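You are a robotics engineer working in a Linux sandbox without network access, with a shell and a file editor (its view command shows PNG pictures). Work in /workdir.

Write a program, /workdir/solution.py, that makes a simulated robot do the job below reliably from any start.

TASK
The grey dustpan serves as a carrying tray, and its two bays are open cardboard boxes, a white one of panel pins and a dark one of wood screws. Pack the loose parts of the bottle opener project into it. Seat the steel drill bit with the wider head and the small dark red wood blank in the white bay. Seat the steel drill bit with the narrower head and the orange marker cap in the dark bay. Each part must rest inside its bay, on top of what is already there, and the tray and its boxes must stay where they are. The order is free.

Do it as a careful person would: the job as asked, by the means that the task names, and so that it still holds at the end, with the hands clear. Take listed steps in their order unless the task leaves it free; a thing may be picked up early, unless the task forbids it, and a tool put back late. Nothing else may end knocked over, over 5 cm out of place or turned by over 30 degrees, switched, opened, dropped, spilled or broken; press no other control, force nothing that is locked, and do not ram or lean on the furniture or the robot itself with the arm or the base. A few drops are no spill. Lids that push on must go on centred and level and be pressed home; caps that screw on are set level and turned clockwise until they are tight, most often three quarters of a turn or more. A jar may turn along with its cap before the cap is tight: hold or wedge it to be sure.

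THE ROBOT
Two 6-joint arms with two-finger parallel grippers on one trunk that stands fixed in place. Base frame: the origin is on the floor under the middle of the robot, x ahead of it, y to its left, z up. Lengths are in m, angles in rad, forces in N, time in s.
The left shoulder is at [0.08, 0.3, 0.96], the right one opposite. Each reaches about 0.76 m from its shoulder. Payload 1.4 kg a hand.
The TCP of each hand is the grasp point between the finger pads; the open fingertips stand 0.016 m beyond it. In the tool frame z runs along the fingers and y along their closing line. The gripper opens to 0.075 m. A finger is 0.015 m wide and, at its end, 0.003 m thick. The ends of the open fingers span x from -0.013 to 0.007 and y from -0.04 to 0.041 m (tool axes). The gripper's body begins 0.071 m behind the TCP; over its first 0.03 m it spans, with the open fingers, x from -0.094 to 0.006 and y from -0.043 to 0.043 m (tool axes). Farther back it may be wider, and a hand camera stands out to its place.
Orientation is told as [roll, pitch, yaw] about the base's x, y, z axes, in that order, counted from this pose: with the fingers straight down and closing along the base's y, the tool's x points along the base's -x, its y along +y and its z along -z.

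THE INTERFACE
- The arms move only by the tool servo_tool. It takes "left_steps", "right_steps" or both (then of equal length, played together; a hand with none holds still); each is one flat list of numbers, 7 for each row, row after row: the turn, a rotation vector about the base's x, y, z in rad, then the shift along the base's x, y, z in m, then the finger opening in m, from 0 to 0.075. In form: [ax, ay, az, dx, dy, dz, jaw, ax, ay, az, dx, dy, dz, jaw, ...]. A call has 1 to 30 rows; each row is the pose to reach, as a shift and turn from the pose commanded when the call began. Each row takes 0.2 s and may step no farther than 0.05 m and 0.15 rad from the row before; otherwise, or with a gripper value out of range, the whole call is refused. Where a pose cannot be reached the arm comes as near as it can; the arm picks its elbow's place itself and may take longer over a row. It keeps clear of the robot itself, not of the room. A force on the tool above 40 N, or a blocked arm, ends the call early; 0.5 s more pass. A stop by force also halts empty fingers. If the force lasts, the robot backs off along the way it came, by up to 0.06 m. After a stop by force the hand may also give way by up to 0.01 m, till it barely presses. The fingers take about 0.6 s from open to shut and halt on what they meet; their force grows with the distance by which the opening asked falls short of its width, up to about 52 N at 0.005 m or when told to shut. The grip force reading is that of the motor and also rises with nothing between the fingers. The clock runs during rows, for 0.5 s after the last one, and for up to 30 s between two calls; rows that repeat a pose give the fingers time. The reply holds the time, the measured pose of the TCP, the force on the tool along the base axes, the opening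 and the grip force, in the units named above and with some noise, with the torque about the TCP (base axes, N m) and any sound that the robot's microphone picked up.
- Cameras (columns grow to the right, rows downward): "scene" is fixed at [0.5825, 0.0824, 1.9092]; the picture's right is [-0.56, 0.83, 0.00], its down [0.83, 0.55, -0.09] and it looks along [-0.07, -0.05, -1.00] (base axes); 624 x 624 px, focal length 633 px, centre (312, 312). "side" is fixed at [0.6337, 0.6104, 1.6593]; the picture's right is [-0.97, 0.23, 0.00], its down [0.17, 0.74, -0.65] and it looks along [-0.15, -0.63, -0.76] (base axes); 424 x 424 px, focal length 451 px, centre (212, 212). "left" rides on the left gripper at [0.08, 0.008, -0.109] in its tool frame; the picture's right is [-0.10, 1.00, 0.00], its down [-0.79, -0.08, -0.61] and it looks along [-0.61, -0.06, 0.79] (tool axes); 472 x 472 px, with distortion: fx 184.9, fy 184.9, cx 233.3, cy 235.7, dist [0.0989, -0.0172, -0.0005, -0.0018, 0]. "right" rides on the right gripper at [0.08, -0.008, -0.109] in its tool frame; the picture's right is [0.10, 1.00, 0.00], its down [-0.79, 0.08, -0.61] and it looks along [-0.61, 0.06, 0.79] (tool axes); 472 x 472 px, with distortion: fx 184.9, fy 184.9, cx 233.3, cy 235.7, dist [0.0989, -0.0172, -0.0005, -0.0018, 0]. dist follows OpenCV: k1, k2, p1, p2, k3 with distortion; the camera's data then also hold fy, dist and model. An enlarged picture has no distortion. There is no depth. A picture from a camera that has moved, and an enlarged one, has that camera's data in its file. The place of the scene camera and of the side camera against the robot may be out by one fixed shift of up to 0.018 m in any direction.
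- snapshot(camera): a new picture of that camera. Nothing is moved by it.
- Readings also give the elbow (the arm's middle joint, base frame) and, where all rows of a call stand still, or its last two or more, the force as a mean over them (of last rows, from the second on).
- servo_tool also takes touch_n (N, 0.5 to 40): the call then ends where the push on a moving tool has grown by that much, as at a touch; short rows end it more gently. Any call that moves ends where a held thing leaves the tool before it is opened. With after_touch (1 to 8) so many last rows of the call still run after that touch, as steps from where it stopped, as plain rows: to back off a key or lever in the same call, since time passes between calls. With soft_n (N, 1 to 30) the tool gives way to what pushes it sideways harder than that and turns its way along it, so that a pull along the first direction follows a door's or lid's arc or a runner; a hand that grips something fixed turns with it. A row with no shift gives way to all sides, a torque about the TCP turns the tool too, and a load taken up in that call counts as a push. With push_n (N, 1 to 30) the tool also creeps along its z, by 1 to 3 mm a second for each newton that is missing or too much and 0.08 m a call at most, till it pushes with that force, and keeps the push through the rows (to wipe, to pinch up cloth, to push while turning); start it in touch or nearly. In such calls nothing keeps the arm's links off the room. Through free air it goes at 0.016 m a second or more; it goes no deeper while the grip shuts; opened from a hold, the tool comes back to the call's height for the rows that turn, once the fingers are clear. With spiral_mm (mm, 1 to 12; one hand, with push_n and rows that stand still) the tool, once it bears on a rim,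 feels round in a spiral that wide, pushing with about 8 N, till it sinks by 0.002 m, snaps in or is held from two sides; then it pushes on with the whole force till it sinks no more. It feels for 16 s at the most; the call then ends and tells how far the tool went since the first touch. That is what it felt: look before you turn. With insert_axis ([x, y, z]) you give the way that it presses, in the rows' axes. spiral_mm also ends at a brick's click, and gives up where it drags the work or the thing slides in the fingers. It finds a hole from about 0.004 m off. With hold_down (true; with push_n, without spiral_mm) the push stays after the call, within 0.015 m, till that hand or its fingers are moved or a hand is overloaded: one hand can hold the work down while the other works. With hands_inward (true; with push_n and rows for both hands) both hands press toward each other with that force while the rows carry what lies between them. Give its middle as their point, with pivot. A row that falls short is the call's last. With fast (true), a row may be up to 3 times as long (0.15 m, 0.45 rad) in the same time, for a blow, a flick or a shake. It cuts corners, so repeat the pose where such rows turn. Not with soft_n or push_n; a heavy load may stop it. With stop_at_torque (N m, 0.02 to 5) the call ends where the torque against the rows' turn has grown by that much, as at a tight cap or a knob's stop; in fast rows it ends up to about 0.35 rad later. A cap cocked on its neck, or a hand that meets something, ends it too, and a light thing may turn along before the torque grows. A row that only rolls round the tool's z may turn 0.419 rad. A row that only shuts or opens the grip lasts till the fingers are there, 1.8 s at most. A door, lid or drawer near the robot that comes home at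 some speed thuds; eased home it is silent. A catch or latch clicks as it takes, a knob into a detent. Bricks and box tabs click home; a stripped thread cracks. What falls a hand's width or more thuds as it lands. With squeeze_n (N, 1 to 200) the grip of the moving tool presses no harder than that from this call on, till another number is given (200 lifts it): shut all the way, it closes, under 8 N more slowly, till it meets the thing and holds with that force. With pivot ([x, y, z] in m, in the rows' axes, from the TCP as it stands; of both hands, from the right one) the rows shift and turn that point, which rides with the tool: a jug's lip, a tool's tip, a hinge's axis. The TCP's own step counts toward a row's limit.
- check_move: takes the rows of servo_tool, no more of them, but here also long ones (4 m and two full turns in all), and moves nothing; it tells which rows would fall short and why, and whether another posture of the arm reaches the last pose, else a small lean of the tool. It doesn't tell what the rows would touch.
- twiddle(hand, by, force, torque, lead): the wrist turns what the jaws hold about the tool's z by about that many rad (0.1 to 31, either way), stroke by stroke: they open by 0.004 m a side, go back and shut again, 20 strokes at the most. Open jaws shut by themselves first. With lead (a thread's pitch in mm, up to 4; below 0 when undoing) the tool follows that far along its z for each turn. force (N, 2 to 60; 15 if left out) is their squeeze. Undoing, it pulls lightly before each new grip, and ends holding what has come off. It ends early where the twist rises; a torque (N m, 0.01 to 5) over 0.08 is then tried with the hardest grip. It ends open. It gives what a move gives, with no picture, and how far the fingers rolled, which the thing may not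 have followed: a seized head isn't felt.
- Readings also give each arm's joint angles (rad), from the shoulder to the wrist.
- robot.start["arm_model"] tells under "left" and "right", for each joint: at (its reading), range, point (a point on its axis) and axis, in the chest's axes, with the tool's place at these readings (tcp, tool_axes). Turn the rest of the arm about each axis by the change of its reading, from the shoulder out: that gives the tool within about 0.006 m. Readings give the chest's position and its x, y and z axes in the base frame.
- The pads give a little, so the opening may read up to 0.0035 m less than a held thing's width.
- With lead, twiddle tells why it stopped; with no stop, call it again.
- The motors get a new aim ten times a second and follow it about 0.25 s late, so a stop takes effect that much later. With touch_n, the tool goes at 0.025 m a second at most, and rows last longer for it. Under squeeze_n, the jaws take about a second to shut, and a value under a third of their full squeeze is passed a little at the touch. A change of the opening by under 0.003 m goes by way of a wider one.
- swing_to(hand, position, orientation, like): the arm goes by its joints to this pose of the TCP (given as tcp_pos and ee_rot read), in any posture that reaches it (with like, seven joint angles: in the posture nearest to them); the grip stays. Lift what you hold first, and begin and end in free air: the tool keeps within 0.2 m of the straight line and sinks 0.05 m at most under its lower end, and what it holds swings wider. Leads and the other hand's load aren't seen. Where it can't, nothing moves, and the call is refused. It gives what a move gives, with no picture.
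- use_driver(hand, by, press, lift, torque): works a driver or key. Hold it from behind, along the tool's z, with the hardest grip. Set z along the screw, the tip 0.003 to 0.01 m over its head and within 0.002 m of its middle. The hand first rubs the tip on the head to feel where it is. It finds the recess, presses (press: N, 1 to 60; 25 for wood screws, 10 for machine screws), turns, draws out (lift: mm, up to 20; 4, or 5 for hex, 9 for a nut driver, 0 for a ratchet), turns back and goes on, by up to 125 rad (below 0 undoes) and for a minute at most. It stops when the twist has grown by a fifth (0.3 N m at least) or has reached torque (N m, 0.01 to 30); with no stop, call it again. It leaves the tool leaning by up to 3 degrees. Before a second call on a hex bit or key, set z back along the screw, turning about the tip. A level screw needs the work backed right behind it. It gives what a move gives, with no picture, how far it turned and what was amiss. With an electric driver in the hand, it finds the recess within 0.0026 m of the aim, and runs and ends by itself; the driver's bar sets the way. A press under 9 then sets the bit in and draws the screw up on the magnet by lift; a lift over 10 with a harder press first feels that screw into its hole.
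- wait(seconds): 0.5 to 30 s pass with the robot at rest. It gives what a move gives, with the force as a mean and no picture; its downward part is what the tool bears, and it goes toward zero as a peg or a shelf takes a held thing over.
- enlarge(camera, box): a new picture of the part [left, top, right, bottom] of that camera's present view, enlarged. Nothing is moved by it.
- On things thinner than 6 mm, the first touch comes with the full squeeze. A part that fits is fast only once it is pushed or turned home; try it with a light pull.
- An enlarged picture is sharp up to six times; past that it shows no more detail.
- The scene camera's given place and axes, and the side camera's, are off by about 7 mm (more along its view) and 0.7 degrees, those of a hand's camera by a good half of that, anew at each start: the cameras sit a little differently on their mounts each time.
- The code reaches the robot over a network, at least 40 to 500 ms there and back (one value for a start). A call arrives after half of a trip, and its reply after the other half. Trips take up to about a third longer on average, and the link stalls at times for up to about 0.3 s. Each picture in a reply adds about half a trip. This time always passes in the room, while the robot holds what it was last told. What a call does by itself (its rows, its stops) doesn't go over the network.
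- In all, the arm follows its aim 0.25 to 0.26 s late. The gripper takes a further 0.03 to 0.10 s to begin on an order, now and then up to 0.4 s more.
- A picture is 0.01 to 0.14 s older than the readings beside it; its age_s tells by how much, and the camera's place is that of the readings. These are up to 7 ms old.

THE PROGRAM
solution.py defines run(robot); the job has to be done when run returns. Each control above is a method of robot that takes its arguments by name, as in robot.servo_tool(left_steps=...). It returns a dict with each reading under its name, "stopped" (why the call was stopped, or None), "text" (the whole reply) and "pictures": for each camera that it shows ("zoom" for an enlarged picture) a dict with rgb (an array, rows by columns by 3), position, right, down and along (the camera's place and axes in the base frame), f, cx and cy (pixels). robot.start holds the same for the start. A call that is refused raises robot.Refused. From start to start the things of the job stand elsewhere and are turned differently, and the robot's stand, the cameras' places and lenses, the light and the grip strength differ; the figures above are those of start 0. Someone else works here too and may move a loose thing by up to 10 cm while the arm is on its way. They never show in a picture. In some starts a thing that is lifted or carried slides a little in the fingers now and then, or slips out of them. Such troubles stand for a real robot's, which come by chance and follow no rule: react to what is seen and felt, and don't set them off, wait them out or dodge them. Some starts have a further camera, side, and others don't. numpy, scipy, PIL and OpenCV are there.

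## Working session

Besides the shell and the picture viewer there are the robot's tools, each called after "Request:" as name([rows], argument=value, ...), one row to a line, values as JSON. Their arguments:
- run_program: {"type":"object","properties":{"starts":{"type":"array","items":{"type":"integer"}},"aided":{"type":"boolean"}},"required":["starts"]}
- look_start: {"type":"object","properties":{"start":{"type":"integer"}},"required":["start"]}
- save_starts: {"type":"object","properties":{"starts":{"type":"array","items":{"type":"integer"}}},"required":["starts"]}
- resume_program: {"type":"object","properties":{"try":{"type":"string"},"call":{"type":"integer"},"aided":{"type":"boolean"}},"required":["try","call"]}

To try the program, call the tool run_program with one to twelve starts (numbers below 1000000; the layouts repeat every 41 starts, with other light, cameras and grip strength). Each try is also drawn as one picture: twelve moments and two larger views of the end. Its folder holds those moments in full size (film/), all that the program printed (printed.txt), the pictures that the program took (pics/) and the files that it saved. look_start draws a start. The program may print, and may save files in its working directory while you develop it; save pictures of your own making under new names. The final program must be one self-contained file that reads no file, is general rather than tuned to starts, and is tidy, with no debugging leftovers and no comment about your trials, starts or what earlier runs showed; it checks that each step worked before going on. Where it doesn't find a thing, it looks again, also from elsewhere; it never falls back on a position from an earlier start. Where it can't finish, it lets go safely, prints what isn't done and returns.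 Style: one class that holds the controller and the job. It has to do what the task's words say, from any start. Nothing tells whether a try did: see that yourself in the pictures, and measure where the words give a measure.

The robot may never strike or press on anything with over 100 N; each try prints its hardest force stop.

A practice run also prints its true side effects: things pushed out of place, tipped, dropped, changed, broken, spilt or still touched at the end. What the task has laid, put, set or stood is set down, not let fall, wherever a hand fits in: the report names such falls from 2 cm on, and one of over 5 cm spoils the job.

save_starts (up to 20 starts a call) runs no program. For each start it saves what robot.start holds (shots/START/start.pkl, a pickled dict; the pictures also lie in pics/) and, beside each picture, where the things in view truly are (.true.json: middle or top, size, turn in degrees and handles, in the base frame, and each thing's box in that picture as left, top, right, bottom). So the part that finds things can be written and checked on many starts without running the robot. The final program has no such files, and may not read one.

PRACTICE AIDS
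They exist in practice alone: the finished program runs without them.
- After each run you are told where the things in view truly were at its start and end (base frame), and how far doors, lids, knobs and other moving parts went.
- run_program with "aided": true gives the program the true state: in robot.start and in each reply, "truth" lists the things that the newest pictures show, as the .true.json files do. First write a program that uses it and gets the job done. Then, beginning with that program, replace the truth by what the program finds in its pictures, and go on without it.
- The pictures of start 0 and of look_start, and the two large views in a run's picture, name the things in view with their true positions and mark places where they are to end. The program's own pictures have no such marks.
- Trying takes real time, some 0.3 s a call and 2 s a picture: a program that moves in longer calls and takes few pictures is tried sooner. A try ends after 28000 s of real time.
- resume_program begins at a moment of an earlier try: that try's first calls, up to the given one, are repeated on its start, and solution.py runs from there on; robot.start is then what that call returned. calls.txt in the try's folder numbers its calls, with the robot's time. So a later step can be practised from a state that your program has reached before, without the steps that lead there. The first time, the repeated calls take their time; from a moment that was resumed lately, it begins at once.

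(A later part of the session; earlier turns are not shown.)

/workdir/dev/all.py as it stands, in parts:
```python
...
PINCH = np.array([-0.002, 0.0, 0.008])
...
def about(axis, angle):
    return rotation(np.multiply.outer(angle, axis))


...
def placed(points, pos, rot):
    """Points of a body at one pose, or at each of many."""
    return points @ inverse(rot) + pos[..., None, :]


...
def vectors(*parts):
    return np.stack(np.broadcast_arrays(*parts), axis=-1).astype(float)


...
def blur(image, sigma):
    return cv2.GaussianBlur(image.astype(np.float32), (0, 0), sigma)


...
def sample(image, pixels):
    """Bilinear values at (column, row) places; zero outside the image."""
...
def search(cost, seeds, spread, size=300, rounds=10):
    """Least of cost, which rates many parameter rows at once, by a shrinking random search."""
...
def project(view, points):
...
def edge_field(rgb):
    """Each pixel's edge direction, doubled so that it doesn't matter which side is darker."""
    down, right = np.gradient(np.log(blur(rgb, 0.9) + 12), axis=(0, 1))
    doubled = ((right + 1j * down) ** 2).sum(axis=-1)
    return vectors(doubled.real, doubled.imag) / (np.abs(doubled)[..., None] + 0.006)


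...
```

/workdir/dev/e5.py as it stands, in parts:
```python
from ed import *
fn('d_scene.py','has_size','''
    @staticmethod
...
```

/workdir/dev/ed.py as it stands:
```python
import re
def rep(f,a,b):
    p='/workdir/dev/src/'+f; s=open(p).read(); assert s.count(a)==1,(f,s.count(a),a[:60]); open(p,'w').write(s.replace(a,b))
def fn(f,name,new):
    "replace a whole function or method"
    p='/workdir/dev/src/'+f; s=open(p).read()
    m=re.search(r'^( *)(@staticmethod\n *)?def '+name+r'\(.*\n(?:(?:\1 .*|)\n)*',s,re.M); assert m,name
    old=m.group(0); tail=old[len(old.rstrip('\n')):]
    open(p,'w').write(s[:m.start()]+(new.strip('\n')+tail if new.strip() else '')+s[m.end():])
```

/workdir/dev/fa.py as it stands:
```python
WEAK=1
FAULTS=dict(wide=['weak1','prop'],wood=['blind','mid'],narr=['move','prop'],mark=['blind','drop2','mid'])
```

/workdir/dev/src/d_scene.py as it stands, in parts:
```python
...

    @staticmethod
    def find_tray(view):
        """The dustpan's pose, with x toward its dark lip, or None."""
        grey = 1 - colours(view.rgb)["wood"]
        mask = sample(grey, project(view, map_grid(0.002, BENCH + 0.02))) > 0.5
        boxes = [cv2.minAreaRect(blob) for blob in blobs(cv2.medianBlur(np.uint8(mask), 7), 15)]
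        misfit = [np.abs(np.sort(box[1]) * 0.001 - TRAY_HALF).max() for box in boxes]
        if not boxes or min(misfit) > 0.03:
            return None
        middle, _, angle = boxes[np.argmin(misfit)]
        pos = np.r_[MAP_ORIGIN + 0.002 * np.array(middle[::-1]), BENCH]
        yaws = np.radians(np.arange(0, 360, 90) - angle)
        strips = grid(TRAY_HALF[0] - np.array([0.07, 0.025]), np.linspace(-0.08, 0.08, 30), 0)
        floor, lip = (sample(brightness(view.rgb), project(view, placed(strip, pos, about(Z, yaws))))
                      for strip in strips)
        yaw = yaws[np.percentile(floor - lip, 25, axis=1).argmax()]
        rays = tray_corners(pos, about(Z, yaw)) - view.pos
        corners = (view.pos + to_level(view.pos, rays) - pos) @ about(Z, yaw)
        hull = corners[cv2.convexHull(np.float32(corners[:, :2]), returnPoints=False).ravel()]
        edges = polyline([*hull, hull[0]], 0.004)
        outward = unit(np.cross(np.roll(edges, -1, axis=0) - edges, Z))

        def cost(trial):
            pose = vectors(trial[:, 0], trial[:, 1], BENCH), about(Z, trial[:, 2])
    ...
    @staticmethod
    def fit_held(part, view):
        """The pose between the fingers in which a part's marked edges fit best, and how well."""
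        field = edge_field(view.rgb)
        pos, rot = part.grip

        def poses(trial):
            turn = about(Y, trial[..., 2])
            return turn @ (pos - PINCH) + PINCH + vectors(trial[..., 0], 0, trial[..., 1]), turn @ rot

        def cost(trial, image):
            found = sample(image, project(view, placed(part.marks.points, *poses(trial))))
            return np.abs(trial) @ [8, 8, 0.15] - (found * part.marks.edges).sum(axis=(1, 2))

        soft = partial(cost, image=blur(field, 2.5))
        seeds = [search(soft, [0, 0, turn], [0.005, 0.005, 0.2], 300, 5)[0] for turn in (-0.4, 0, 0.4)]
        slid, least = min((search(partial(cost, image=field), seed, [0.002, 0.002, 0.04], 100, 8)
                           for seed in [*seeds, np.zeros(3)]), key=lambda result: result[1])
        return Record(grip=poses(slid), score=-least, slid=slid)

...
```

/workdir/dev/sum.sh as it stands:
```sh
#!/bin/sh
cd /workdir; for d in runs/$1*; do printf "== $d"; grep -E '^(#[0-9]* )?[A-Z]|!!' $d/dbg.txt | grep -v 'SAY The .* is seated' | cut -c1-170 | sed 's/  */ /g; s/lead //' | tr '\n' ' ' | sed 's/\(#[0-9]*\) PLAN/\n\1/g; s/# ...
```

```bash
cd /workdir && dev/sum.sh 023
```

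```text
== runs/023_start130
#42 wide [-32 158 912]t99 l w10 6 27 tilt [39] [0 -7 6] [9 -4 -41] #42 TURN 24[-32 -12 103][-42 62 0] LETGO [-70 219 912]t99 [-72 218 912]t99 #80 FOUND wide True [-76 216 913] t99 [-72 218 912]t99 
#83 wide [-72 218 912]t99 l w10 2 19 tilt [36] [3 -6 1] [166 -20 30] #83 TURN 25[-13 30 79][-12 2 0] LETGO [13 5 948]t108 [19 8 919]t99 SEATED [7 3 920] [19 8 919]t99 
#142 wood [-115 153 910]t0 r w56 4 11 tilt [48] [9 -6 0] [184 0 14] #166 NO SIGHT r #167 SLID 0.58 3.2 [0] [11 9 993]t17 #172 NO SIGHT r LETGO [12 9 956]t15 [-7 17 918]t90 SEATED [-6 16 918] [-7 17 918]t90 
#185 narr [13 -118 908]t94 r w10 3 8 tilt [41] [5 -7 -12] [170 -28 49] LETGO [7 2 942]t117 [17 1 915]t94 SEATED [5 6 915] [17 1 915]t94 
#237 mark [-99 -143 906]t90 r w52 3 4 tilt [20] [4 -6 -15] [182 3 29] #256 SLID 0.66 2.2 [-13] [19 -206 997]t93 #262 SLID 0.62 2.5 [-12] [14 5 978]t93 LETGO [13 4 941]t92 [-19 1 913]t90 SEATED [8 5 914] [-19 1 913]t90 CPU 86 
== runs/023_start165
#42 wide [-32 158 912]t99 l w10 3 15 tilt [30] [-4 0 -2] [-9 -21 -46] #42 TURN 10[-16 -8 116][-37 52 0] LETGO [-71 218 912]t100 [-70 217 912]t99 #80 FOUND wide True [-73 216 913] t99 [-70 217 912]t99 
#83 wide [-70 217 912]t99 l w10 1 8 tilt [43] [6 3 -8] [193 -28 -1] LETGO [-4 7 946]t116 [-10 -2 919]t100 SEATED [-6 6 920] [-10 -2 919]t100 
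#132 wood [-23 243 910]t0 l w56 3 17 tilt [24] [10 6 2] [3 0 -36] #161 NO SIGHT l LETGO [-5 9 958]t35 [12 14 917]t0 SEATED [9 18 918] [12 14 917]t0 
#173 narr [13 -118 908]t94 r w10 1 5 tilt [28] [-6 -8 -18] [9 -31 -26] LETGO [6 -9 936]t119 [4 -8 915]t94 SEATED [3 -6 915] [4 -8 915]t94 
#221 mark [-99 -143 906]t90 r w13 0 3 tilt [4] [8 -10 -20] [-3 8 -24] LETGO [13 3 936]t82 [19 3 913]t90 SEATED [12 4 914] [19 3 913]t90 CPU 81 
== runs/023_start171
#42 wide [-32 158 912]t99 l w10 6 24 tilt [39] [0 -8 4] [7 -4 -40] #42 TURN 24[-32 -12 103][-42 62 0] LETGO [-70 219 913]t100 [-69 219 912]t99 #78 FOUND wide True [-75 218 913] t99 [-69 219 912]t99 
#81 wide [-69 219 912]t99 l w10 2 15 tilt [45] [5 6 -2] [196 -28 5] #81 TURN 25[-18 44 74][12 -16 0] #106 NO SIGHT l LETGO [-2 6 949]t117 [-7 3 919]t100 SEATED [-5 6 920] [-7 3 919]t100 
#126 wood [-115 153 910]t0 r w56 4 18 tilt [48] [-7 5 -2] [172 -4 14] #155 NO SIGHT r LETGO [-4 -9 951]t10 [17 13 918]t90 SEATED [-7 -7 918] [17 13 918]t90 
#168 narr [13 -117 908]t94 r w10 3 7 tilt [41] [5 -6 -12] [168 -27 48] LETGO [6 3 945]t117 [25 -3 915]t94 SEATED [5 4 915] [25 -3 915]t94 
#213 mark [-99 -142 906]t90 r w52 3 3 tilt [20] [2 -10 -16] [181 1 30] #234 SLID 0.71 14.8 [80] [17 -206 999]t92 #234 REPLAN 3001 [0 -12 -30] [180 2 -1] SAY Setback (marker cap): it sits badly in the fingers LETGO [-97 -142 908]t89 [-98 -141 906]t90 #256 FOUND mark True [-97 -143 907] t90 [-98 -141 906]t90 
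#256 mark [-98 -141 906]t90 r w52 3 3 tilt [20] [4 -8 -16] [184 2 29] #279 SLID 0.64 2.5 [11] [15 -206 1000]t91 LETGO [9 2 939]t90 [7 1 914]t90 SEATED [9 3 914] [7 1 914]t90 CPU 90 
== runs/023_start89
#43 wide [-32 158 912]t99 l w10 6 18 tilt [39] [0 -8 4] [7 -4 -41] #43 TURN 24[-32 -11 103][-42 62 0] LETGO [16 -1 957]t92 [18 -7 919]t99 SEATED [10 0 920] [18 -7 919]t99 
#93 wood [-115 153 910]t0 r w56 4 7 tilt [48] [-11 -4 -2] [170 1 15] #117 NO SIGHT r LETGO [8 -10 948]t17 [-13 -1 918]t90 SEATED [-13 -2 918] [-13 -1 918]t90 
#132 narr [13 -117 908]t94 r w10 4 7 tilt [41] [5 -11 -14] [175 -28 50] LETGO [13 5 939]t118 [21 1 915]t94 SEATED [11 4 915] [21 1 915]t94 
#179 mark [-99 -142 906]t90 r w52 3 3 tilt [24] [1 -10 -16] [181 0 27] #206 SLID 0.78 3.5 [-13] [18 -206 998]t91 #216 SLID 0.81 3.7 [-15] [12 2 975]t90 LETGO [13 1 938]t89 [-16 6 913]t90 SEATED [12 1 914] [-16 6 913]t90 CPU 66 
== runs/023_start94
#42 wide [-32 158 912]t99 l w10 3 16 tilt [30] [-2 4 0] [-14 -18 -45] #42 TURN 10[-16 -5 102][-37 52 0] LETGO [-72 220 913]t99 [-70 220 912]t99 #82 FOUND wide True [-72 218 913] t99 [-70 220 912]t99 
#85 wide [-70 220 912]t99 l w10 1 9 tilt [35] [5 -9 -7] [170 -28 19] LETGO [11 8 941]t117 [19 7 919]t99 SEATED [8 6 920] [19 7 919]t99 
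#133 wood [106 288 910]t0 l w21 2 12 tilt [52] [12 -6 -1] [181 8 34] LETGO [9 13 955]t29 [-6 14 918]t90 SEATED [6 14 918] [-6 14 918]t90 
#182 narr [13 -118 908]t94 r w10 1 6 tilt [36] [5 -10 -16] [174 -32 33] LETGO [5 4 935]t120 [24 0 915]t94 SEATED [5 6 915] [24 0 915]t94 
#231 mark [-99 -143 906]t90 r w13 0 3 tilt [0] [3 -9 -18] [4 1 -23] LETGO [11 0 932]t93 [12 -2 913]t90 SEATED [9 4 914] [12 -2 913]t90 CPU 82 
```

```bash
cd /workdir/dev && cat > e6.py <<'E'
from ed import *
fn('d_scene.py','fit_held','''
    @staticmethod
    def fit_held(part, view):
        """The pose between the fingers in which a part's marked edges fit best, and how well."""
        field = edge_field(view.rgb)
        pos, rot = part.grip
        turn_shows = part.square or abs(rot[1, 0]) < 0.5

        def poses(trial):
            shift, turn = vectors(trial[..., 0], 0, trial[..., 1]), trial[..., 2] * turn_shows
            return about(Y, turn) @ (pos - PINCH) + PINCH + shift, about(Y, turn) @ rot

        def cost(trial, image):
            found = sample(image, project(view, placed(part.marks.points, *poses(trial))))
            return np.abs(trial) @ [8, 8, 0.15] - (found * part.marks.edges).sum(axis=(1, 2))

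        rough, fine = (partial(cost, image=image) for image in (blur(field, 2.5), field))
        seeds = [search(rough, [0, 0, turn], [0.005, 0.005, 0.2], 300, 5)[0]
                 for turn in (-0.4, 0, 0.4)]
        slide, least = min((search(fine, seed, [0.002, 0.002, 0.04], 100, 8)
                            for seed in [*seeds, np.zeros(3)]), key=lambda result: result[1])
        return Record(grip=poses(slide), score=-least)
''')
E
python e6.py; cd ..; echo "WEAK=1
FAULTS=dict(wide=['move','prop'],wood=['move','mid'],narr=['move','block'],mark=['move','mid'])" > dev/fa.py; dev/mk.sh dev/trace.py dev/faults.py dev/fa.py
```

```text
(no output)
```

Request:
run_program(starts=[207,208,209,211], aided=true)

```text
start 207: the program ran to its end; ended at 937 s after 660 calls; force stops 0; side effects: none; picture: runs/024_start207/film.png
truly, at the start (base frame, m): 35 mm Forstner bit middle [0.538, 0.208, 0.912], turned -90.0 degrees; box of panel pins middle [0.57, 0.05, 0.93], turned -90.0 degrees; red hardwood blank middle [0.507, 0.314, 0.91], turned 59.0 degrees; 20 mm Forstner bit middle [0.583, -0.181, 0.908], turned -90.0 degrees; box of wood screws middle [0.57, -0.063, 0.93], turned -90.0 degrees; orange marker cap middle [0.471, -0.206, 0.906], turned 0.0 degrees; black marker cap middle [0.532, -0.374, 0.907], turned -167.0 degrees; black marker middle [0.546, -0.432, 0.906], turned -167.0 degrees; wax tin middle [0.582, 0.45, 0.916], turned -90.0 degrees; wax tin lid middle [0.582, 0.45, 0.931], turned -90.0 degrees; top tool unit drawer middle [0.659, -0.31, 0.779], slid to 0.0 (shut 0.0, open 0.475); dustpan middle [0.532, -0.001, 0.932], turned 0.0 degrees; right finish cupboard door middle [0.461, 0.171, 0.511], turned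 to 0.0 degrees (shut 0.0, open 108.0); second tool unit drawer middle [0.659, -0.31, 0.635], slid to 0.0 (shut 0.0, open 0.475)
truly, at the end (base frame, m): 35 mm Forstner bit middle [0.572, 0.062, 0.931], turned 24.0 degrees; box of panel pins middle [0.575, 0.056, 0.93], turned -76.0 degrees; red hardwood blank middle [0.565, 0.081, 0.917], turned 47.0 degrees; 20 mm Forstner bit middle [0.589, -0.058, 0.915], turned 2.0 degrees; box of wood screws middle [0.57, -0.063, 0.93], turned -90.0 degrees; orange marker cap middle [0.577, -0.055, 0.914], turned -179.0 degrees; black marker cap middle [0.532, -0.374, 0.907], turned -167.0 degrees; black marker middle [0.546, -0.432, 0.906], turned -167.0 degrees; wax tin lid middle [0.582, 0.45, 0.931], turned -90.0 degrees; wax tin middle [0.582, 0.45, 0.916], turned -90.0 degrees; cotton rag middle [0.595, 0.658, 0.901], its own corners [[0.482, 0.747, 0.901], [0.504, 0.551, 0.901], [0.701, 0.572, 0.901], [0.679, 0.768, 0.901]], 100% lying open
truly, parts that move: top tool unit drawer slides from 0 (shut) to 475 (open) mm: 0 at the start, 0 to 0 on the way, 0 at the end; right finish cupboard door turns from 0 (shut) to 108 (open) degrees: 0 at the start, 0 to 0 on the way, 0 at the end; second tool unit drawer slides from 0 (shut) to 475 (open) mm: 0 at the start, 0 to 0 on the way, 0 at the end

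start 208: the program ran to its end; ended at 883 s after 534 calls; force stops 0; side effects: none; picture: runs/024_start208/film.png
truly, at the start (base frame, m): 35 mm Forstner bit middle [0.488, 0.258, 0.912], turned -90.0 degrees; box of panel pins middle [0.52, 0.1, 0.93], turned -90.0 degrees; red hardwood blank middle [0.698, 0.268, 0.91], turned 26.0 degrees; 20 mm Forstner bit middle [0.533, -0.131, 0.908], turned -90.0 degrees; box of wood screws middle [0.52, -0.013, 0.93], turned -90.0 degrees; orange marker cap middle [0.421, -0.156, 0.906], turned 0.0 degrees; black marker cap middle [0.482, -0.324, 0.907], turned -167.0 degrees; black marker middle [0.496, -0.382, 0.906], turned -167.0 degrees; wax tin middle [0.532, 0.5, 0.916], turned -90.0 degrees; wax tin lid middle [0.532, 0.5, 0.931], turned -90.0 degrees; top tool unit drawer middle [0.609, -0.26, 0.779], slid to 0.0 (shut 0.0, open 0.475); dustpan middle [0.482, 0.049, 0.932], turned 0.0 degrees; second tool unit drawer middle [0.609, -0.26, 0.635], slid to 0.0 (shut 0.0, open 0.475); right finish cupboard door middle [0.411, 0.221, 0.511], turned to 0.0 degrees (shut 0.0, open 108.0)
truly, at the end (base frame, m): 35 mm Forstner bit middle [0.529, 0.089, 0.919], turned -149.0 degrees; box of panel pins middle [0.523, 0.1, 0.93], turned -91.0 degrees; red hardwood blank middle [0.545, 0.124, 0.917], turned -91.0 degrees; 20 mm Forstner bit middle [0.525, -0.008, 0.914], turned 155.0 degrees; box of wood screws middle [0.52, -0.014, 0.93], turned -90.0 degrees; orange marker cap middle [0.533, -0.007, 0.923], turned 76.0 degrees; black marker cap middle [0.482, -0.324, 0.907], turned -167.0 degrees; black marker middle [0.496, -0.382, 0.906], turned -167.0 degrees; wax tin lid middle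 [0.532, 0.5, 0.931], turned -90.0 degrees; wax tin middle [0.532, 0.5, 0.916], turned -90.0 degrees; dustpan middle [0.482, 0.049, 0.932], turned 0.0 degrees; top tool unit drawer middle [0.609, -0.26, 0.779], slid to 0.0 (shut 0.0, open 0.475); cotton rag middle [0.545, 0.708, 0.901], its own corners [[0.432, 0.797, 0.901], [0.454, 0.601, 0.901], [0.651, 0.622, 0.901], [0.629, 0.818, 0.901]], 100% lying open
truly, parts that move: top tool unit drawer slides from 0 (shut) to 475 (open) mm: 0 at the start, 0 to 0 on the way, 0 at the end; second tool unit drawer slides from 0 (shut) to 475 (open) mm: 0 at the start, 0 to 0 on the way, 0 at the end; right finish cupboard door turns from 0 (shut) to 108 (open) degrees: 0 at the start, 0 to 0 on the way, 0 at the end

start 209: the program ran to its end; ended at 639 s after 454 calls; force stops 0; side effects: none; picture: runs/024_start209/film.png
truly, at the start (base frame, m): 35 mm Forstner bit middle [0.588, 0.158, 0.912], turned -90.0 degrees; box of panel pins middle [0.62, 0.0, 0.93], turned -90.0 degrees; red hardwood blank middle [0.583, 0.267, 0.91], turned 76.0 degrees; 20 mm Forstner bit middle [0.633, -0.231, 0.908], turned -90.0 degrees; box of wood screws middle [0.62, -0.113, 0.93], turned -90.0 degrees; orange marker cap middle [0.521, -0.256, 0.906], turned 0.0 degrees; black marker cap middle [0.582, -0.424, 0.907], turned -167.0 degrees; wax tin middle [0.632, 0.4, 0.916], turned -90.0 degrees; wax tin lid middle [0.632, 0.4, 0.931], turned -90.0 degrees; black marker middle [0.596, -0.482, 0.906], turned -167.0 degrees; dustpan middle [0.582, -0.051, 0.932], turned 0.0 degrees; top tool unit drawer middle [0.709, -0.36, 0.779], slid to 0.0 (shut 0.0, open 0.475); cotton rag middle [0.645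, 0.608, 0.901], its own corners [[0.532, 0.697, 0.901], [0.554, 0.501, 0.901], [0.751, 0.522, 0.901], [0.729, 0.718, 0.901]], 100% lying open; second tool unit drawer middle [0.709, -0.36, 0.635], slid to 0.0 (shut 0.0, open 0.475); left finish cupboard door middle [0.511, 0.459, 0.511], turned to 0.0 degrees (shut 0.0, open 108.0); right finish cupboard door middle [0.511, 0.121, 0.511], turned to 0.0 degrees (shut 0.0, open 108.0)
truly, at the end (base frame, m): 35 mm Forstner bit middle [0.624, 0.005, 0.919], turned 163.0 degrees; box of panel pins middle [0.621, -0.002, 0.93], turned -90.0 degrees; red hardwood blank middle [0.636, 0.003, 0.937], turned 90.0 degrees; 20 mm Forstner bit middle [0.634, -0.12, 0.915], turned 12.0 degrees; box of wood screws middle [0.62, -0.114, 0.93], turned -90.0 degrees; orange marker cap middle [0.646, -0.109, 0.918], turned 23.0 degrees; black marker cap middle [0.582, -0.424, 0.907], turned -167.0 degrees; black marker middle [0.596, -0.482, 0.906], turned -167.0 degrees; wax tin lid middle [0.632, 0.4, 0.931], turned -90.0 degrees; wax tin middle [0.632, 0.4, 0.916], turned -90.0 degrees; cotton rag middle [0.645, 0.608, 0.901], its own corners [[0.532, 0.697, 0.901], [0.554, 0.501, 0.901], [0.751, 0.522, 0.901], [0.729, 0.718, 0.901]], 100% lying open
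truly, parts that move: top tool unit drawer slides from 0 (shut) to 475 (open) mm: 0 at the start, 0 to 0 on the way, 0 at the end; second tool unit drawer slides from 0 (shut) to 475 (open) mm: 0 at the start, 0 to 0 on the way, 0 at the end; left finish cupboard door turns from 0 (shut) to 108 (open) degrees: 0 at the start, 0 to 0 on the way, 0 at the end; right finish cupboard door turns from 0 (shut) to 108 (open) degrees: 0 at the start, 0 to 0 on the way, 0 at the end; third tool unit drawer slides from 0 (shut) to 475 (open) mm: 0 at the start, 0 to 0 on the way, 0 at the end
solution.py:1146: RuntimeWarning: Mean of empty slice.
  weights = np.abs(lengthwise - lengthwise.mean()) + 0.05
  ret = ret.dtype.type(ret / rcount)

start 211: the program ran to its end; ended at 841 s after 525 calls; force stops 0; side effects: none; picture: runs/024_start211/film.png
truly, at the start (base frame, m): 35 mm Forstner bit middle [0.588, 0.208, 0.912], turned -90.0 degrees; box of panel pins middle [0.62, 0.05, 0.93], turned -90.0 degrees; red hardwood blank middle [0.677, 0.355, 0.91], turned -24.0 degrees; 20 mm Forstner bit middle [0.633, -0.181, 0.908], turned -90.0 degrees; box of wood screws middle [0.62, -0.063, 0.93], turned -90.0 degrees; orange marker cap middle [0.521, -0.206, 0.906], turned 0.0 degrees; black marker cap middle [0.582, -0.374, 0.907], turned -167.0 degrees; black marker middle [0.596, -0.432, 0.906], turned -167.0 degrees; wax tin middle [0.632, 0.45, 0.916], turned -90.0 degrees; wax tin lid middle [0.632, 0.45, 0.931], turned -90.0 degrees; top tool unit drawer middle [0.709, -0.31, 0.779], slid to 0.0 (shut 0.0, open 0.475); dustpan middle [0.582, -0.001, 0.932], turned 0.0 degrees; second tool unit drawer middle [0.709, -0.31, 0.635],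 slid to 0.0 (shut 0.0, open 0.475); right finish cupboard door middle [0.511, 0.171, 0.511], turned to 0.0 degrees (shut 0.0, open 108.0); cotton rag middle [0.645, 0.658, 0.901], its own corners [[0.532, 0.747, 0.901], [0.554, 0.551, 0.901], [0.751, 0.572, 0.901], [0.729, 0.768, 0.901]], 100% lying open; left finish cupboard door middle [0.511, 0.509, 0.511], turned to 0.0 degrees (shut 0.0, open 108.0)
truly, at the end (base frame, m): 35 mm Forstner bit middle [0.64, 0.031, 0.941], turned 65.0 degrees; box of panel pins middle [0.619, 0.054, 0.93], turned -91.0 degrees; red hardwood blank middle [0.609, 0.061, 0.917], turned -90.0 degrees; 20 mm Forstner bit middle [0.645, -0.055, 0.915], turned 5.0 degrees; box of wood screws middle [0.622, -0.063, 0.93], turned -89.0 degrees; orange marker cap middle [0.627, -0.055, 0.913], turned 170.0 degrees; black marker cap middle [0.582, -0.374, 0.907], turned -167.0 degrees; black marker middle [0.596, -0.432, 0.906], turned -167.0 degrees; wax tin lid middle [0.632, 0.45, 0.931], turned -90.0 degrees; wax tin middle [0.632, 0.45, 0.916], turned -90.0 degrees
truly, parts that move: top tool unit drawer slides from 0 (shut) to 475 (open) mm: 0 at the start, 0 to 0 on the way, 0 at the end; second tool unit drawer slides from 0 (shut) to 475 (open) mm: 0 at the start, 0 to 0 on the way, 0 at the end; right finish cupboard door turns from 0 (shut) to 108 (open) degrees: 0 at the start, 0 to 0 on the way, 0 at the end; left finish cupboard door turns from 0 (shut) to 108 (open) degrees: 0 at the start, 0 to 0 on the way, 0 at the end
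```

```bash
cd /workdir && dev/sum.sh 024
```

```text
== runs/024_start207#42 FAULT move 
#42 wide [-32 158 912]t99 l w10 1 6 tilt [11] [6 -8 -13] [169 -30 28] LETGO [-49 119 912]t99 [-49 119 912]t99 
#74 wide [-49 119 912]t99 l w10 1 6 tilt [11] [6 -7 -12] [167 -29 29] SAY Setback (wide drill bit): it doesn't lie where it was seen #82 FOUND wide True [-54 116 913] t99 [-49 119 912]t99 
#85 wide [-49 119 912]t99 l w10 1 7 tilt [10] [6 -5 -12] [170 -31 22] #110 FAULT prop #122 LEAD [2 -21 25] #123 BLOCKED 13 [10.0] [1 -8 6] [4 -22 949]t124 LETGO [4 -22 949]t124 [2 -23 942]t134 #133 FOUND wide False [-4 -28 952] t138 [2 -23 942]t134 
#136 wide [2 -23 942]t134 l w10 3 5 tilt [68] [7 -5 -16] [172 -33 7] #146 LEAD [5 2 19] #147 BLOCKED 3 [26.5] [2 2 5]  SAY Setback (wide drill bit): the fingers don't get down to it #155 FOUND wide False [-2 -30 952] t138 [2 -23 941]t134 
#158 wide [2 -23 941]t134 l w10 3 5 tilt [65] [7 -8 -16] [171 -31 5] #167 LEAD [0 0 24] #168 BLOCKED 3 [29.4] [1 1 8]  SAY Setback (wide drill bit): the fingers don't get down to it #176 FOUND wide False [0 -30 952] t138 [4 -22 942]t134 #179 FAULT move 
#179 wood [-63 263 910]t0 l w21 0 10 tilt [16] [10 -7 -12] [3 36 -6] #196 FAULT mid SAY Setback (left hand): injected LETGO [37 187 910]t180 [37 187 910]t180 
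#203 wood [37 187 910]t180 l w21 0 10 tilt [8] [18 -6 -14] [2 42 -7] SAY Setback (wood blank): it doesn't lie where it was seen #214 FOUND wide False [0 -29 952] t138 [4 -22 942]t134 #215 FOUND wood True [32 184 911] t90 [37 187 910]t180 
#217 wood [37 187 910]t180 l w56 4 15 tilt [40] [7 1 1] [-28 3 -2] LETGO [2 8 956]t178 [0 25 924]t158 #257 FOUND wide False [1 -29 952] t138 [4 -22 942]t134 SEATED [1 25 918] [0 25 924]t158 #259 FAULT move 
#259 narr [13 -118 908]t94 r w10 1 5 tilt [36] [6 -8 -17] [173 -31 31] LETGO [70 -136 908]t93 [70 -136 908]t94 
#289 narr [70 -136 908]t94 r w10 1 5 tilt [36] [6 -9 -17] [174 -31 31] SAY Setback (narrow drill bit): it doesn't lie where it was seen #300 FOUND wide False [-2 -32 952] t138 [4 -22 942]t134 #301 FOUND narr True [66 -136 908] t93 [70 -136 908]t94 
#302 narr [70 -136 908]t94 r w10 1 5 tilt [32] [6 -9 -18] [178 -30 30] #325 FAULT block #335 LEAD [1 -12 22] #336 BLOCKED 11 [8.2] [0 -4 8] [11 -17 945]t124 LETGO [13 11 937]t121 [19 5 915]t94 #363 FOUND wide False [0 -29 952] t138 [4 -22 942]t134 SEATED [10 9 915] [19 5 915]t94 #368 FAULT move 
#368 mark [-99 -143 906]t90 r w13 0 3 tilt [16] [6 -9 -20] [180 -15 23] #383 FAULT mid SAY Setback (right hand): injected LETGO [-88 -194 907]t90 [-88 -194 907]t90 
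#390 mark [-88 -194 907]t90 r w13 0 2 tilt [4] [10 -10 -20] [185 -4 22] SAY Setback (marker cap): it doesn't lie where it was seen #401 FOUND wide False [0 -29 952] t138 [4 -22 942]t134 #402 FOUND mark True [-87 -194 907] t90 [-88 -194 907]t90 
#402 mark [-88 -194 907]t90 r w13 0 2 tilt [4] [8 -8 -20] [7 3 -22] LETGO [12 10 935]t94 [7 8 914]t90 #442 FOUND wide False [-2 -31 952] t138 [4 -22 942]t134 SEATED [10 9 914] [7 8 914]t90 
#442 wide [4 -22 942]t134 l w10 6 8 tilt [65] [6 4 -9] [194 -29 -8] #459 SLID 0.11 16.4 [-2] [1 -23 972]t134 #462 SLID -0.04 0.6 [0] [45 185 987]t118 #466 SLID -0.14 0.4 [0] [-1 6 992]t119 LETGO [-3 12 944]t117 [0 11 942]t114 #486 FOUND wide False [0 8 942] t66 [0 11 942]t114 
#486 wide [0 11 942]t114 l w10 14 20 tilt [32] [-1 -6 -13] [165 18 24] #511 SLID 0.28 0.0 [0] [49 195 993]t82 #516 SLID 0.27 0.0 [0] [8 10 994]t82 #526 LEAD [10 15 28] #527 BLOCKED 11 [19.9] [3 5 9] [10 2 956]t81 #534 SLID 0.28 0.0 [0] [8 7 991]t82 #542 LEAD [8 20 3] #543 BLOCKED 9 [21.4] [2 6 1] [10 1 955]t80 #550 SLID 0.27 0.0 [0] [8 4 997]t81 #558 LEAD [2 22 2] #559 BLOCKED 9 [23.1] [0 7 1] [9 1 955]t81 #567 SLID 0.26 0.3 [0] [8 0 994]t81 #573 LEAD [-2 13 21] #574 BLOCKED 7 [39.8] [0 6 0] [7 1 967]t82 #580 SLID 0.27 0.0 [0] [8 3 993]t82 #588 LEAD [2 23 2] #589 BLOCKED 9 [22.8] [0 7 1] [9 1 954]t80 SAY Setback (wide drill bit): it doesn't go into its bay LETGO [-5 3 933]t79 [-1 6 931]t80 #609 FOUND wide False [15 13 944] t63 [-1 6 931]t80 
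#609 wide [-1 6 931]t80 l w10 14 20 tilt [32] [-1 3 -11] [192 19 -8] #621 LEAD [1 -2 22] #622 BLOCKED 5 [10.2] [2 0 7]  SAY Setback (wide drill bit): the fingers don't get down to it #630 FOUND wide False [4 14 944] t63 [-1 6 931]t80 
#630 wide [-1 6 931]t80 l w10 10 14 tilt [23] [4 -1 -2] [186 -22 -22] SAY Setback (wide drill bit): the fingers didn't close on it LETGO None None #660 FOUND wide False [3 14 944] t63 [-3 6 931]t81 SAY The wide drill bit is NOT known to be seated in the white bay. CPU 162 
== runs/024_start208#42 FAULT move 
#42 wide [-32 158 912]t99 l w10 1 5 tilt [6] [6 -1 -17] [183 -31 3] LETGO [-23 215 914]t96 [-22 215 912]t99 
#76 wide [-22 215 912]t99 l w10 1 5 tilt [6] [6 -2 -17] [182 -31 4] SAY Setback (wide drill bit): it doesn't lie where it was seen #85 FOUND wide True [-22 215 913] t99 [-22 215 912]t99 
#88 wide [-22 215 912]t99 l w10 1 5 tilt [6] [6 0 -17] [183 -31 3] #112 FAULT prop #119 LEAD [-3 -10 20] #120 BLOCKED 8 [13.2] [-1 -4 7] [3 -20 948]t123 LETGO [3 -20 948]t123 [2 -23 941]t134 #130 FOUND wide False [-3 -26 949] t138 [2 -23 941]t134 
#133 wide [2 -23 941]t134 l w10 1 4 tilt [24] [7 -5 -18] [164 -28 5] #151 LEAD [2 2 28] #152 BLOCKED 4 [24.5] [1 2 9]  SAY Setback (wide drill bit): the fingers don't get down to it  !! 153 stopped in row 3 (left hand): the held thing left the tool; the commanded pose is now the measured one {} #160 FOUND wide False [-3 -26 949] t138 [2 -23 941]t134 
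#163 wide [2 -23 941]t134 l w10 1 4 tilt [24] [7 -4 -19] [168 -29 4] #173 LEAD [4 -2 23] #174 BLOCKED 3 [30.7] [1 0 7]  SAY Setback (wide drill bit): the fingers don't get down to it #182 FOUND wide False [-2 -30 952] t138 [2 -23 942]t134 #185 FAULT move 
#185 wood [178 168 910]t0 l w21 3 10 tilt [52] [11 0 -4] [212 1 0] #201 FAULT mid SAY Setback (left hand): injected LETGO [174 119 910]t0 [174 119 910]t0 
#208 wood [174 119 910]t0 l w21 3 10 tilt [52] [11 -1 -5] [208 3 2] SAY Setback (wood blank): it doesn't lie where it was seen #219 FOUND wide False [-2 -30 952] t138 [2 -23 942]t134 #220 FOUND wood True [173 115 911] t90 [174 119 910]t0 
#222 wood [174 119 910]t0 l w21 2 8 tilt [44] [12 -8 -12] [11 -2 0] LETGO [11 14 933]t15 [11 17 917]t0 #262 FOUND wide False [-3 -31 952] t138 [0 -24 942]t134 SEATED [11 18 918] [11 17 917]t0 #265 FAULT move 
#265 narr [13 -118 908]t94 r w10 1 4 tilt [36] [6 -6 -20] [167 -29 27] LETGO [58 -131 908]t93 [58 -131 908]t94 
#295 narr [58 -131 908]t94 r w10 1 4 tilt [36] [6 -4 -20] [165 -29 26] SAY Setback (narrow drill bit): it doesn't lie where it was seen #306 FOUND wide False [-3 -31 952] t138 [0 -24 942]t134 #307 FOUND narr True [53 -133 908] t93 [58 -131 908]t94 
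#308 narr [58 -131 908]t94 r w10 1 4 tilt [36] [6 -7 -20] [170 -30 26] #334 FAULT block #342 LEAD [0 -6 24] #343 BLOCKED 9 [15.8] [0 -2 8] [4 -14 950]t121 LETGO [7 11 933]t119 [4 5 915]t94 #368 FOUND wide False [-3 -31 952] t138 [0 -24 942]t134 SEATED [5 9 915] [4 5 915]t94 #373 FAULT move 
#373 mark [-99 -143 906]t90 r w13 0 2 tilt [16] [7 -6 -22] [10 16 -17] #390 FAULT mid SAY Setback (right hand): injected LETGO [-62 -132 906]t90 [-62 -132 906]t90 
#397 mark [-62 -132 906]t90 r w13 0 2 tilt [16] [8 -6 -22] [10 16 -18] SAY Setback (marker cap): it doesn't lie where it was seen #408 FOUND wide False [-3 -31 952] t138 [0 -24 942]t134 #409 FOUND mark True [-66 -132 907] t90 [-62 -132 906]t90 
#409 mark [-62 -132 906]t90 r w13 0 2 tilt [16] [7 -6 -23] [190 -16 17] LETGO [6 13 935]t77 [13 6 923]t114 #450 FOUND wide False [-3 -31 952] t138 [0 -24 942]t134 SEATED [5 11 914] [13 6 923]t114 
#450 wide [0 -24 942]t134 l w10 2 6 tilt [20] [-6 -3 -14] [6 -29 -18] #460 LEAD [2 0 26] #461 BLOCKED 3 [31.9] [1 0 8]  SAY Setback (wide drill bit): the fingers don't get down to it #469 FOUND wide False [-2 -29 952] t138 [2 -23 942]t134 
#469 wide [2 -23 942]t134 l w10 2 6 tilt [64] [6 9 -13] [191 -31 -11] #479 LEAD [1 3 20] #480 BLOCKED 3 [28.0] [0 2 7]  SAY Setback (wide drill bit): the fingers don't get down to it #488 FOUND wide False [-1 -27 952] t138 [3 -23 942]t134 
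#488 wide [3 -23 942]t134 l w10 1 6 tilt [24] [-6 -4 -15] [10 -28 -21] LETGO [9 -10 932]t115 [6 -11 919]t99 SEATED [3 -4 920] [6 -11 919]t99 CPU 144 
== runs/024_start209#42 FAULT move 
#42 wide [-32 158 912]t99 l w10 3 10 tilt [30] [-5 -5 -3] [15 -22 -48] LETGO [-43 198 912]t99 [-43 198 912]t99 
#73 wide [-43 198 912]t99 l w10 3 10 tilt [30] [-4 -6 -5] [14 -22 -46] SAY Setback (wide drill bit): it doesn't lie where it was seen #81 FOUND wide True [-47 198 913] t99 [-43 198 912]t99 
#84 wide [-43 198 912]t99 l w10 3 10 tilt [30] [3 -6 -5] [163 -23 66] #107 FAULT prop #116 LEAD [0 -18 23] #117 BLOCKED 10 [9.2] [-2 -7 4] [0 -21 955]t115 LETGO [0 -21 955]t115 [-8 -22 942]t134 #127 FOUND wide False [-14 -26 949] t138 [-8 -22 942]t134 
#130 wide [-8 -22 942]t134 l w10 70 9 tilt [59] [5 -6 -8] [175 -31 10] #140 LEAD [2 -2 25] #141 BLOCKED 3 [29.2] [2 0 8]  SAY Setback (wide drill bit): the fingers don't get down to it #149 FOUND wide False [-4 -24 946] t138 [-1 -23 942]t134 
#152 wide [-1 -23 942]t134 l w10 60 8 tilt [69] [5 -4 -8] [180 -29 12] #164 NO SIGHT l #175 SLID -0.00 0.0 [0] [-4 -22 963]t134 #178 SLID -0.00 0.0 [0] [77 198 983]t116 #187 SLID -0.00 0.0 [0] [14 -3 989]t116 LETGO [14 7 939]t115 [2 6 919]t99 SEATED [9 7 920] [2 6 919]t99 #206 FAULT move 
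#206 wood [-38 269 910]t0 l w56 4 16 tilt [40] [-5 3 -1] [170 -3 11] #225 FAULT mid SAY Setback (left hand): injected LETGO [23 282 910]t0 [23 282 910]t0 
#232 wood [23 282 910]t0 l w56 4 16 tilt [40] [-5 2 0] [171 0 12] SAY Setback (wood blank): it doesn't lie where it was seen #240 FOUND wood True [20 280 911] t90 [23 282 910]t0 
#242 wood [23 282 910]t0 l w56 4 16 tilt [40] [-5 2 0] [171 0 12] LETGO [1 -5 956]t11 [15 5 937]t39 SEATED [19 4 918] [15 5 937]t39 #277 FAULT move 
#277 narr [13 -117 908]t94 r w10 1 6 tilt [32] [-6 -3 -16] [17 -29 -32] LETGO [-24 -173 908]t94 [-26 -171 908]t94 
#312 narr [-26 -171 908]t94 r w10 1 7 tilt [36] [6 -11 -15] [175 -29 36] SAY Setback (narrow drill bit): it doesn't lie where it was seen #320 FOUND narr True [-29 -170 908] t93 [-26 -171 908]t94 
#321 narr [-26 -171 908]t94 r w10 1 6 tilt [24] [-6 -3 -15] [18 -28 -29] #346 FAULT block #359 LEAD [10 -5 20] #360 BLOCKED 14 [10.6] [3 -1 7] [-1 11 951]t117 LETGO [5 -12 937]t117 [13 -6 915]t94 SEATED [3 -10 915] [13 -6 915]t94 #387 FAULT move 
#387 mark [-99 -142 906]t90 r w13 1 4 tilt [12] [9 -10 -14] [0 10 -30] #404 FAULT mid SAY Setback (right hand): injected LETGO [-126 -109 907]t90 [-126 -109 907]t90 
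#411 mark [-126 -109 907]t90 r w13 1 4 tilt [12] [9 -10 -14] [0 10 -30] SAY Setback (marker cap): it doesn't lie where it was seen #419 FOUND mark True [-128 -108 907] t90 [-126 -109 907]t90 
#419 mark [-126 -109 907]t90 r w13 0 4 tilt [4] [2 -10 -14] [182 -5 30] LETGO [12 6 938]t94 [26 5 918]t99 SEATED [10 8 914] [26 5 918]t99 CPU 107 
== runs/024_start211#43 FAULT move 
#43 wide [-32 158 912]t99 l w10 2 6 tilt [20] [5 -5 -11] [164 -26 48] LETGO [-17 191 913]t98 [-17 190 912]t99 
#72 wide [-17 190 912]t99 l w10 2 5 tilt [20] [6 -6 -14] [163 -25 47] SAY Setback (wide drill bit): it doesn't lie where it was seen #80 FOUND wide True [-21 192 913] t99 [-17 190 912]t99 
#83 wide [-17 190 912]t99 l w10 1 7 tilt [16] [5 -5 -9] [164 -25 46] #109 FAULT prop #119 LEAD [-4 -19 19] #120 BLOCKED 11 [13.3] [-1 -6 7] [1 -22 956]t112 LETGO [1 -22 956]t112 [-5 -23 942]t134 #130 FOUND wide False [-8 -23 946] t138 [-5 -23 942]t134 
#133 wide [-5 -23 942]t134 l w10 63 6 tilt [69] [6 -5 -12] [180 -29 8] #143 LEAD [2 1 27] #144 BLOCKED 4 [24.3] [1 2 8]  SAY Setback (wide drill bit): the fingers don't get down to it #152 FOUND wide False [-2 -22 946] t138 [0 -23 942]t134 
#155 wide [0 -23 942]t134 l w10 49 6 tilt [65] [6 -9 -12] [171 -30 10] #165 LEAD [1 0 24] #166 BLOCKED 3 [26.9] [0 0 8]  SAY Setback (wide drill bit): the fingers don't get down to it #174 FOUND wide False [5 -23 946] t138 [9 -23 941]t133 #177 FAULT move 
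#177 wood [57 303 910]t0 l w21 2 12 tilt [44] [10 4 -4] [19 19 6] #191 FAULT mid SAY Setback (left hand): injected LETGO [43 237 910]t0 [43 237 910]t0 
#198 wood [43 237 910]t0 l w21 2 13 tilt [44] [11 -4 -6] [10 23 -2] SAY Setback (wood blank): it doesn't lie where it was seen #209 FOUND wide False [5 -23 946] t138 [9 -23 941]t133 #210 FOUND wood True [41 240 911] t90 [43 237 910]t0 
#212 wood [43 237 910]t0 l w56 4 10 tilt [44] [8 12 0] [179 -8 0] LETGO [-10 10 949]t4 [-10 8 917]t0 #251 FOUND wide False [6 -24 946] t138 [8 -23 941]t133 SEATED [-9 6 918] [-10 8 917]t0 #253 FAULT move 
#253 narr [13 -118 908]t94 r w10 1 7 tilt [36] [4 -6 -12] [168 -26 39] LETGO [30 -164 908]t94 [29 -163 908]t94 
#290 narr [29 -163 908]t94 r w10 1 7 tilt [36] [5 -11 -14] [174 -28 40] SAY Setback (narrow drill bit): it doesn't lie where it was seen #301 FOUND wide False [7 -23 946] t138 [8 -23 941]t133 #302 FOUND narr True [28 -166 908] t93 [29 -163 908]t94 
#303 narr [29 -163 908]t94 r w10 1 6 tilt [36] [5 -12 -16] [176 -28 39] #328 FAULT block #339 LEAD [11 0 21] #340 BLOCKED 12 [9.2] [2 0 7] [9 -17 947]t120 LETGO [13 7 934]t118 [23 7 915]t94 #368 FOUND wide False [6 -23 946] t138 [8 -23 941]t133 SEATED [11 8 915] [23 7 915]t94 #373 FAULT move 
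#373 mark [-101 -144 906]t90 r w13 0 5 tilt [8] [8 -10 -12] [184 -7 34] #389 FAULT mid SAY Setback (right hand): injected LETGO [-122 -130 906]t90 [-122 -130 906]t90 
#396 mark [-122 -130 906]t90 r w13 0 5 tilt [8] [-2 -11 -12] [176 -9 34] SAY Setback (marker cap): it doesn't lie where it was seen #407 FOUND wide False [6 -24 946] t138 [8 -23 941]t133 #408 FOUND mark True [-124 -131 907] t90 [-122 -130 906]t90 
#408 mark [-122 -130 906]t90 r w13 0 4 tilt [4] [6 -10 -12] [5 4 -33] LETGO [10 7 940]t87 [5 7 913]t90 #447 FOUND wide False [6 -27 949] t138 [8 -23 941]t133 SEATED [11 7 914] [5 7 913]t90 
#447 wide [8 -23 941]t133 l w10 5 7 tilt [65] [6 -10 -9] [169 -28 17] #456 LEAD [0 0 19] #457 BLOCKED 3 [26.3] [0 0 8]  SAY Setback (wide drill bit): the fingers don't get down to it #465 FOUND wide False [12 -22 945] t135 [15 -23 941]t133 
#465 wide [15 -23 941]t133 l w10 9 9 tilt [55] [4 -3 -4] [167 -23 14] #475 LEAD [10 -3 25] #476 BLOCKED 4 [19.2] [4 -1 6]  SAY Setback (wide drill bit): the fingers don't get down to it #484 FOUND wide False [14 -24 946] t138 [17 -23 941]t133 
#484 wide [17 -23 941]t133 l w10 53 7 tilt [64] [6 -5 -8] [163 -26 5] #491 LEAD [4 4 23] #492 BLOCKED 4 [10.2] [1 1 7]  #496 LEAD [6 4 29] #497 BLOCKED 3 [43.4] [2 1 10]  SAY Setback (wide drill bit): the fingers don't get down to it #505 FOUND wide False [13 -25 946] t138 [18 -23 941]t133 
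#505 wide [18 -23 941]t133 l w10 17 7 tilt [66] [5 -5 -9] [164 -26 9] #516 LEAD [3 1 28] #517 BLOCKED 4 [21.9] [1 1 10]  SAY Setback (wide drill bit): the fingers don't get down to it #525 FOUND wide False [16 -26 946] t138 [21 -23 941]t133 SAY The wide drill bit is NOT known to be seated in the white bay. CPU 145 
```

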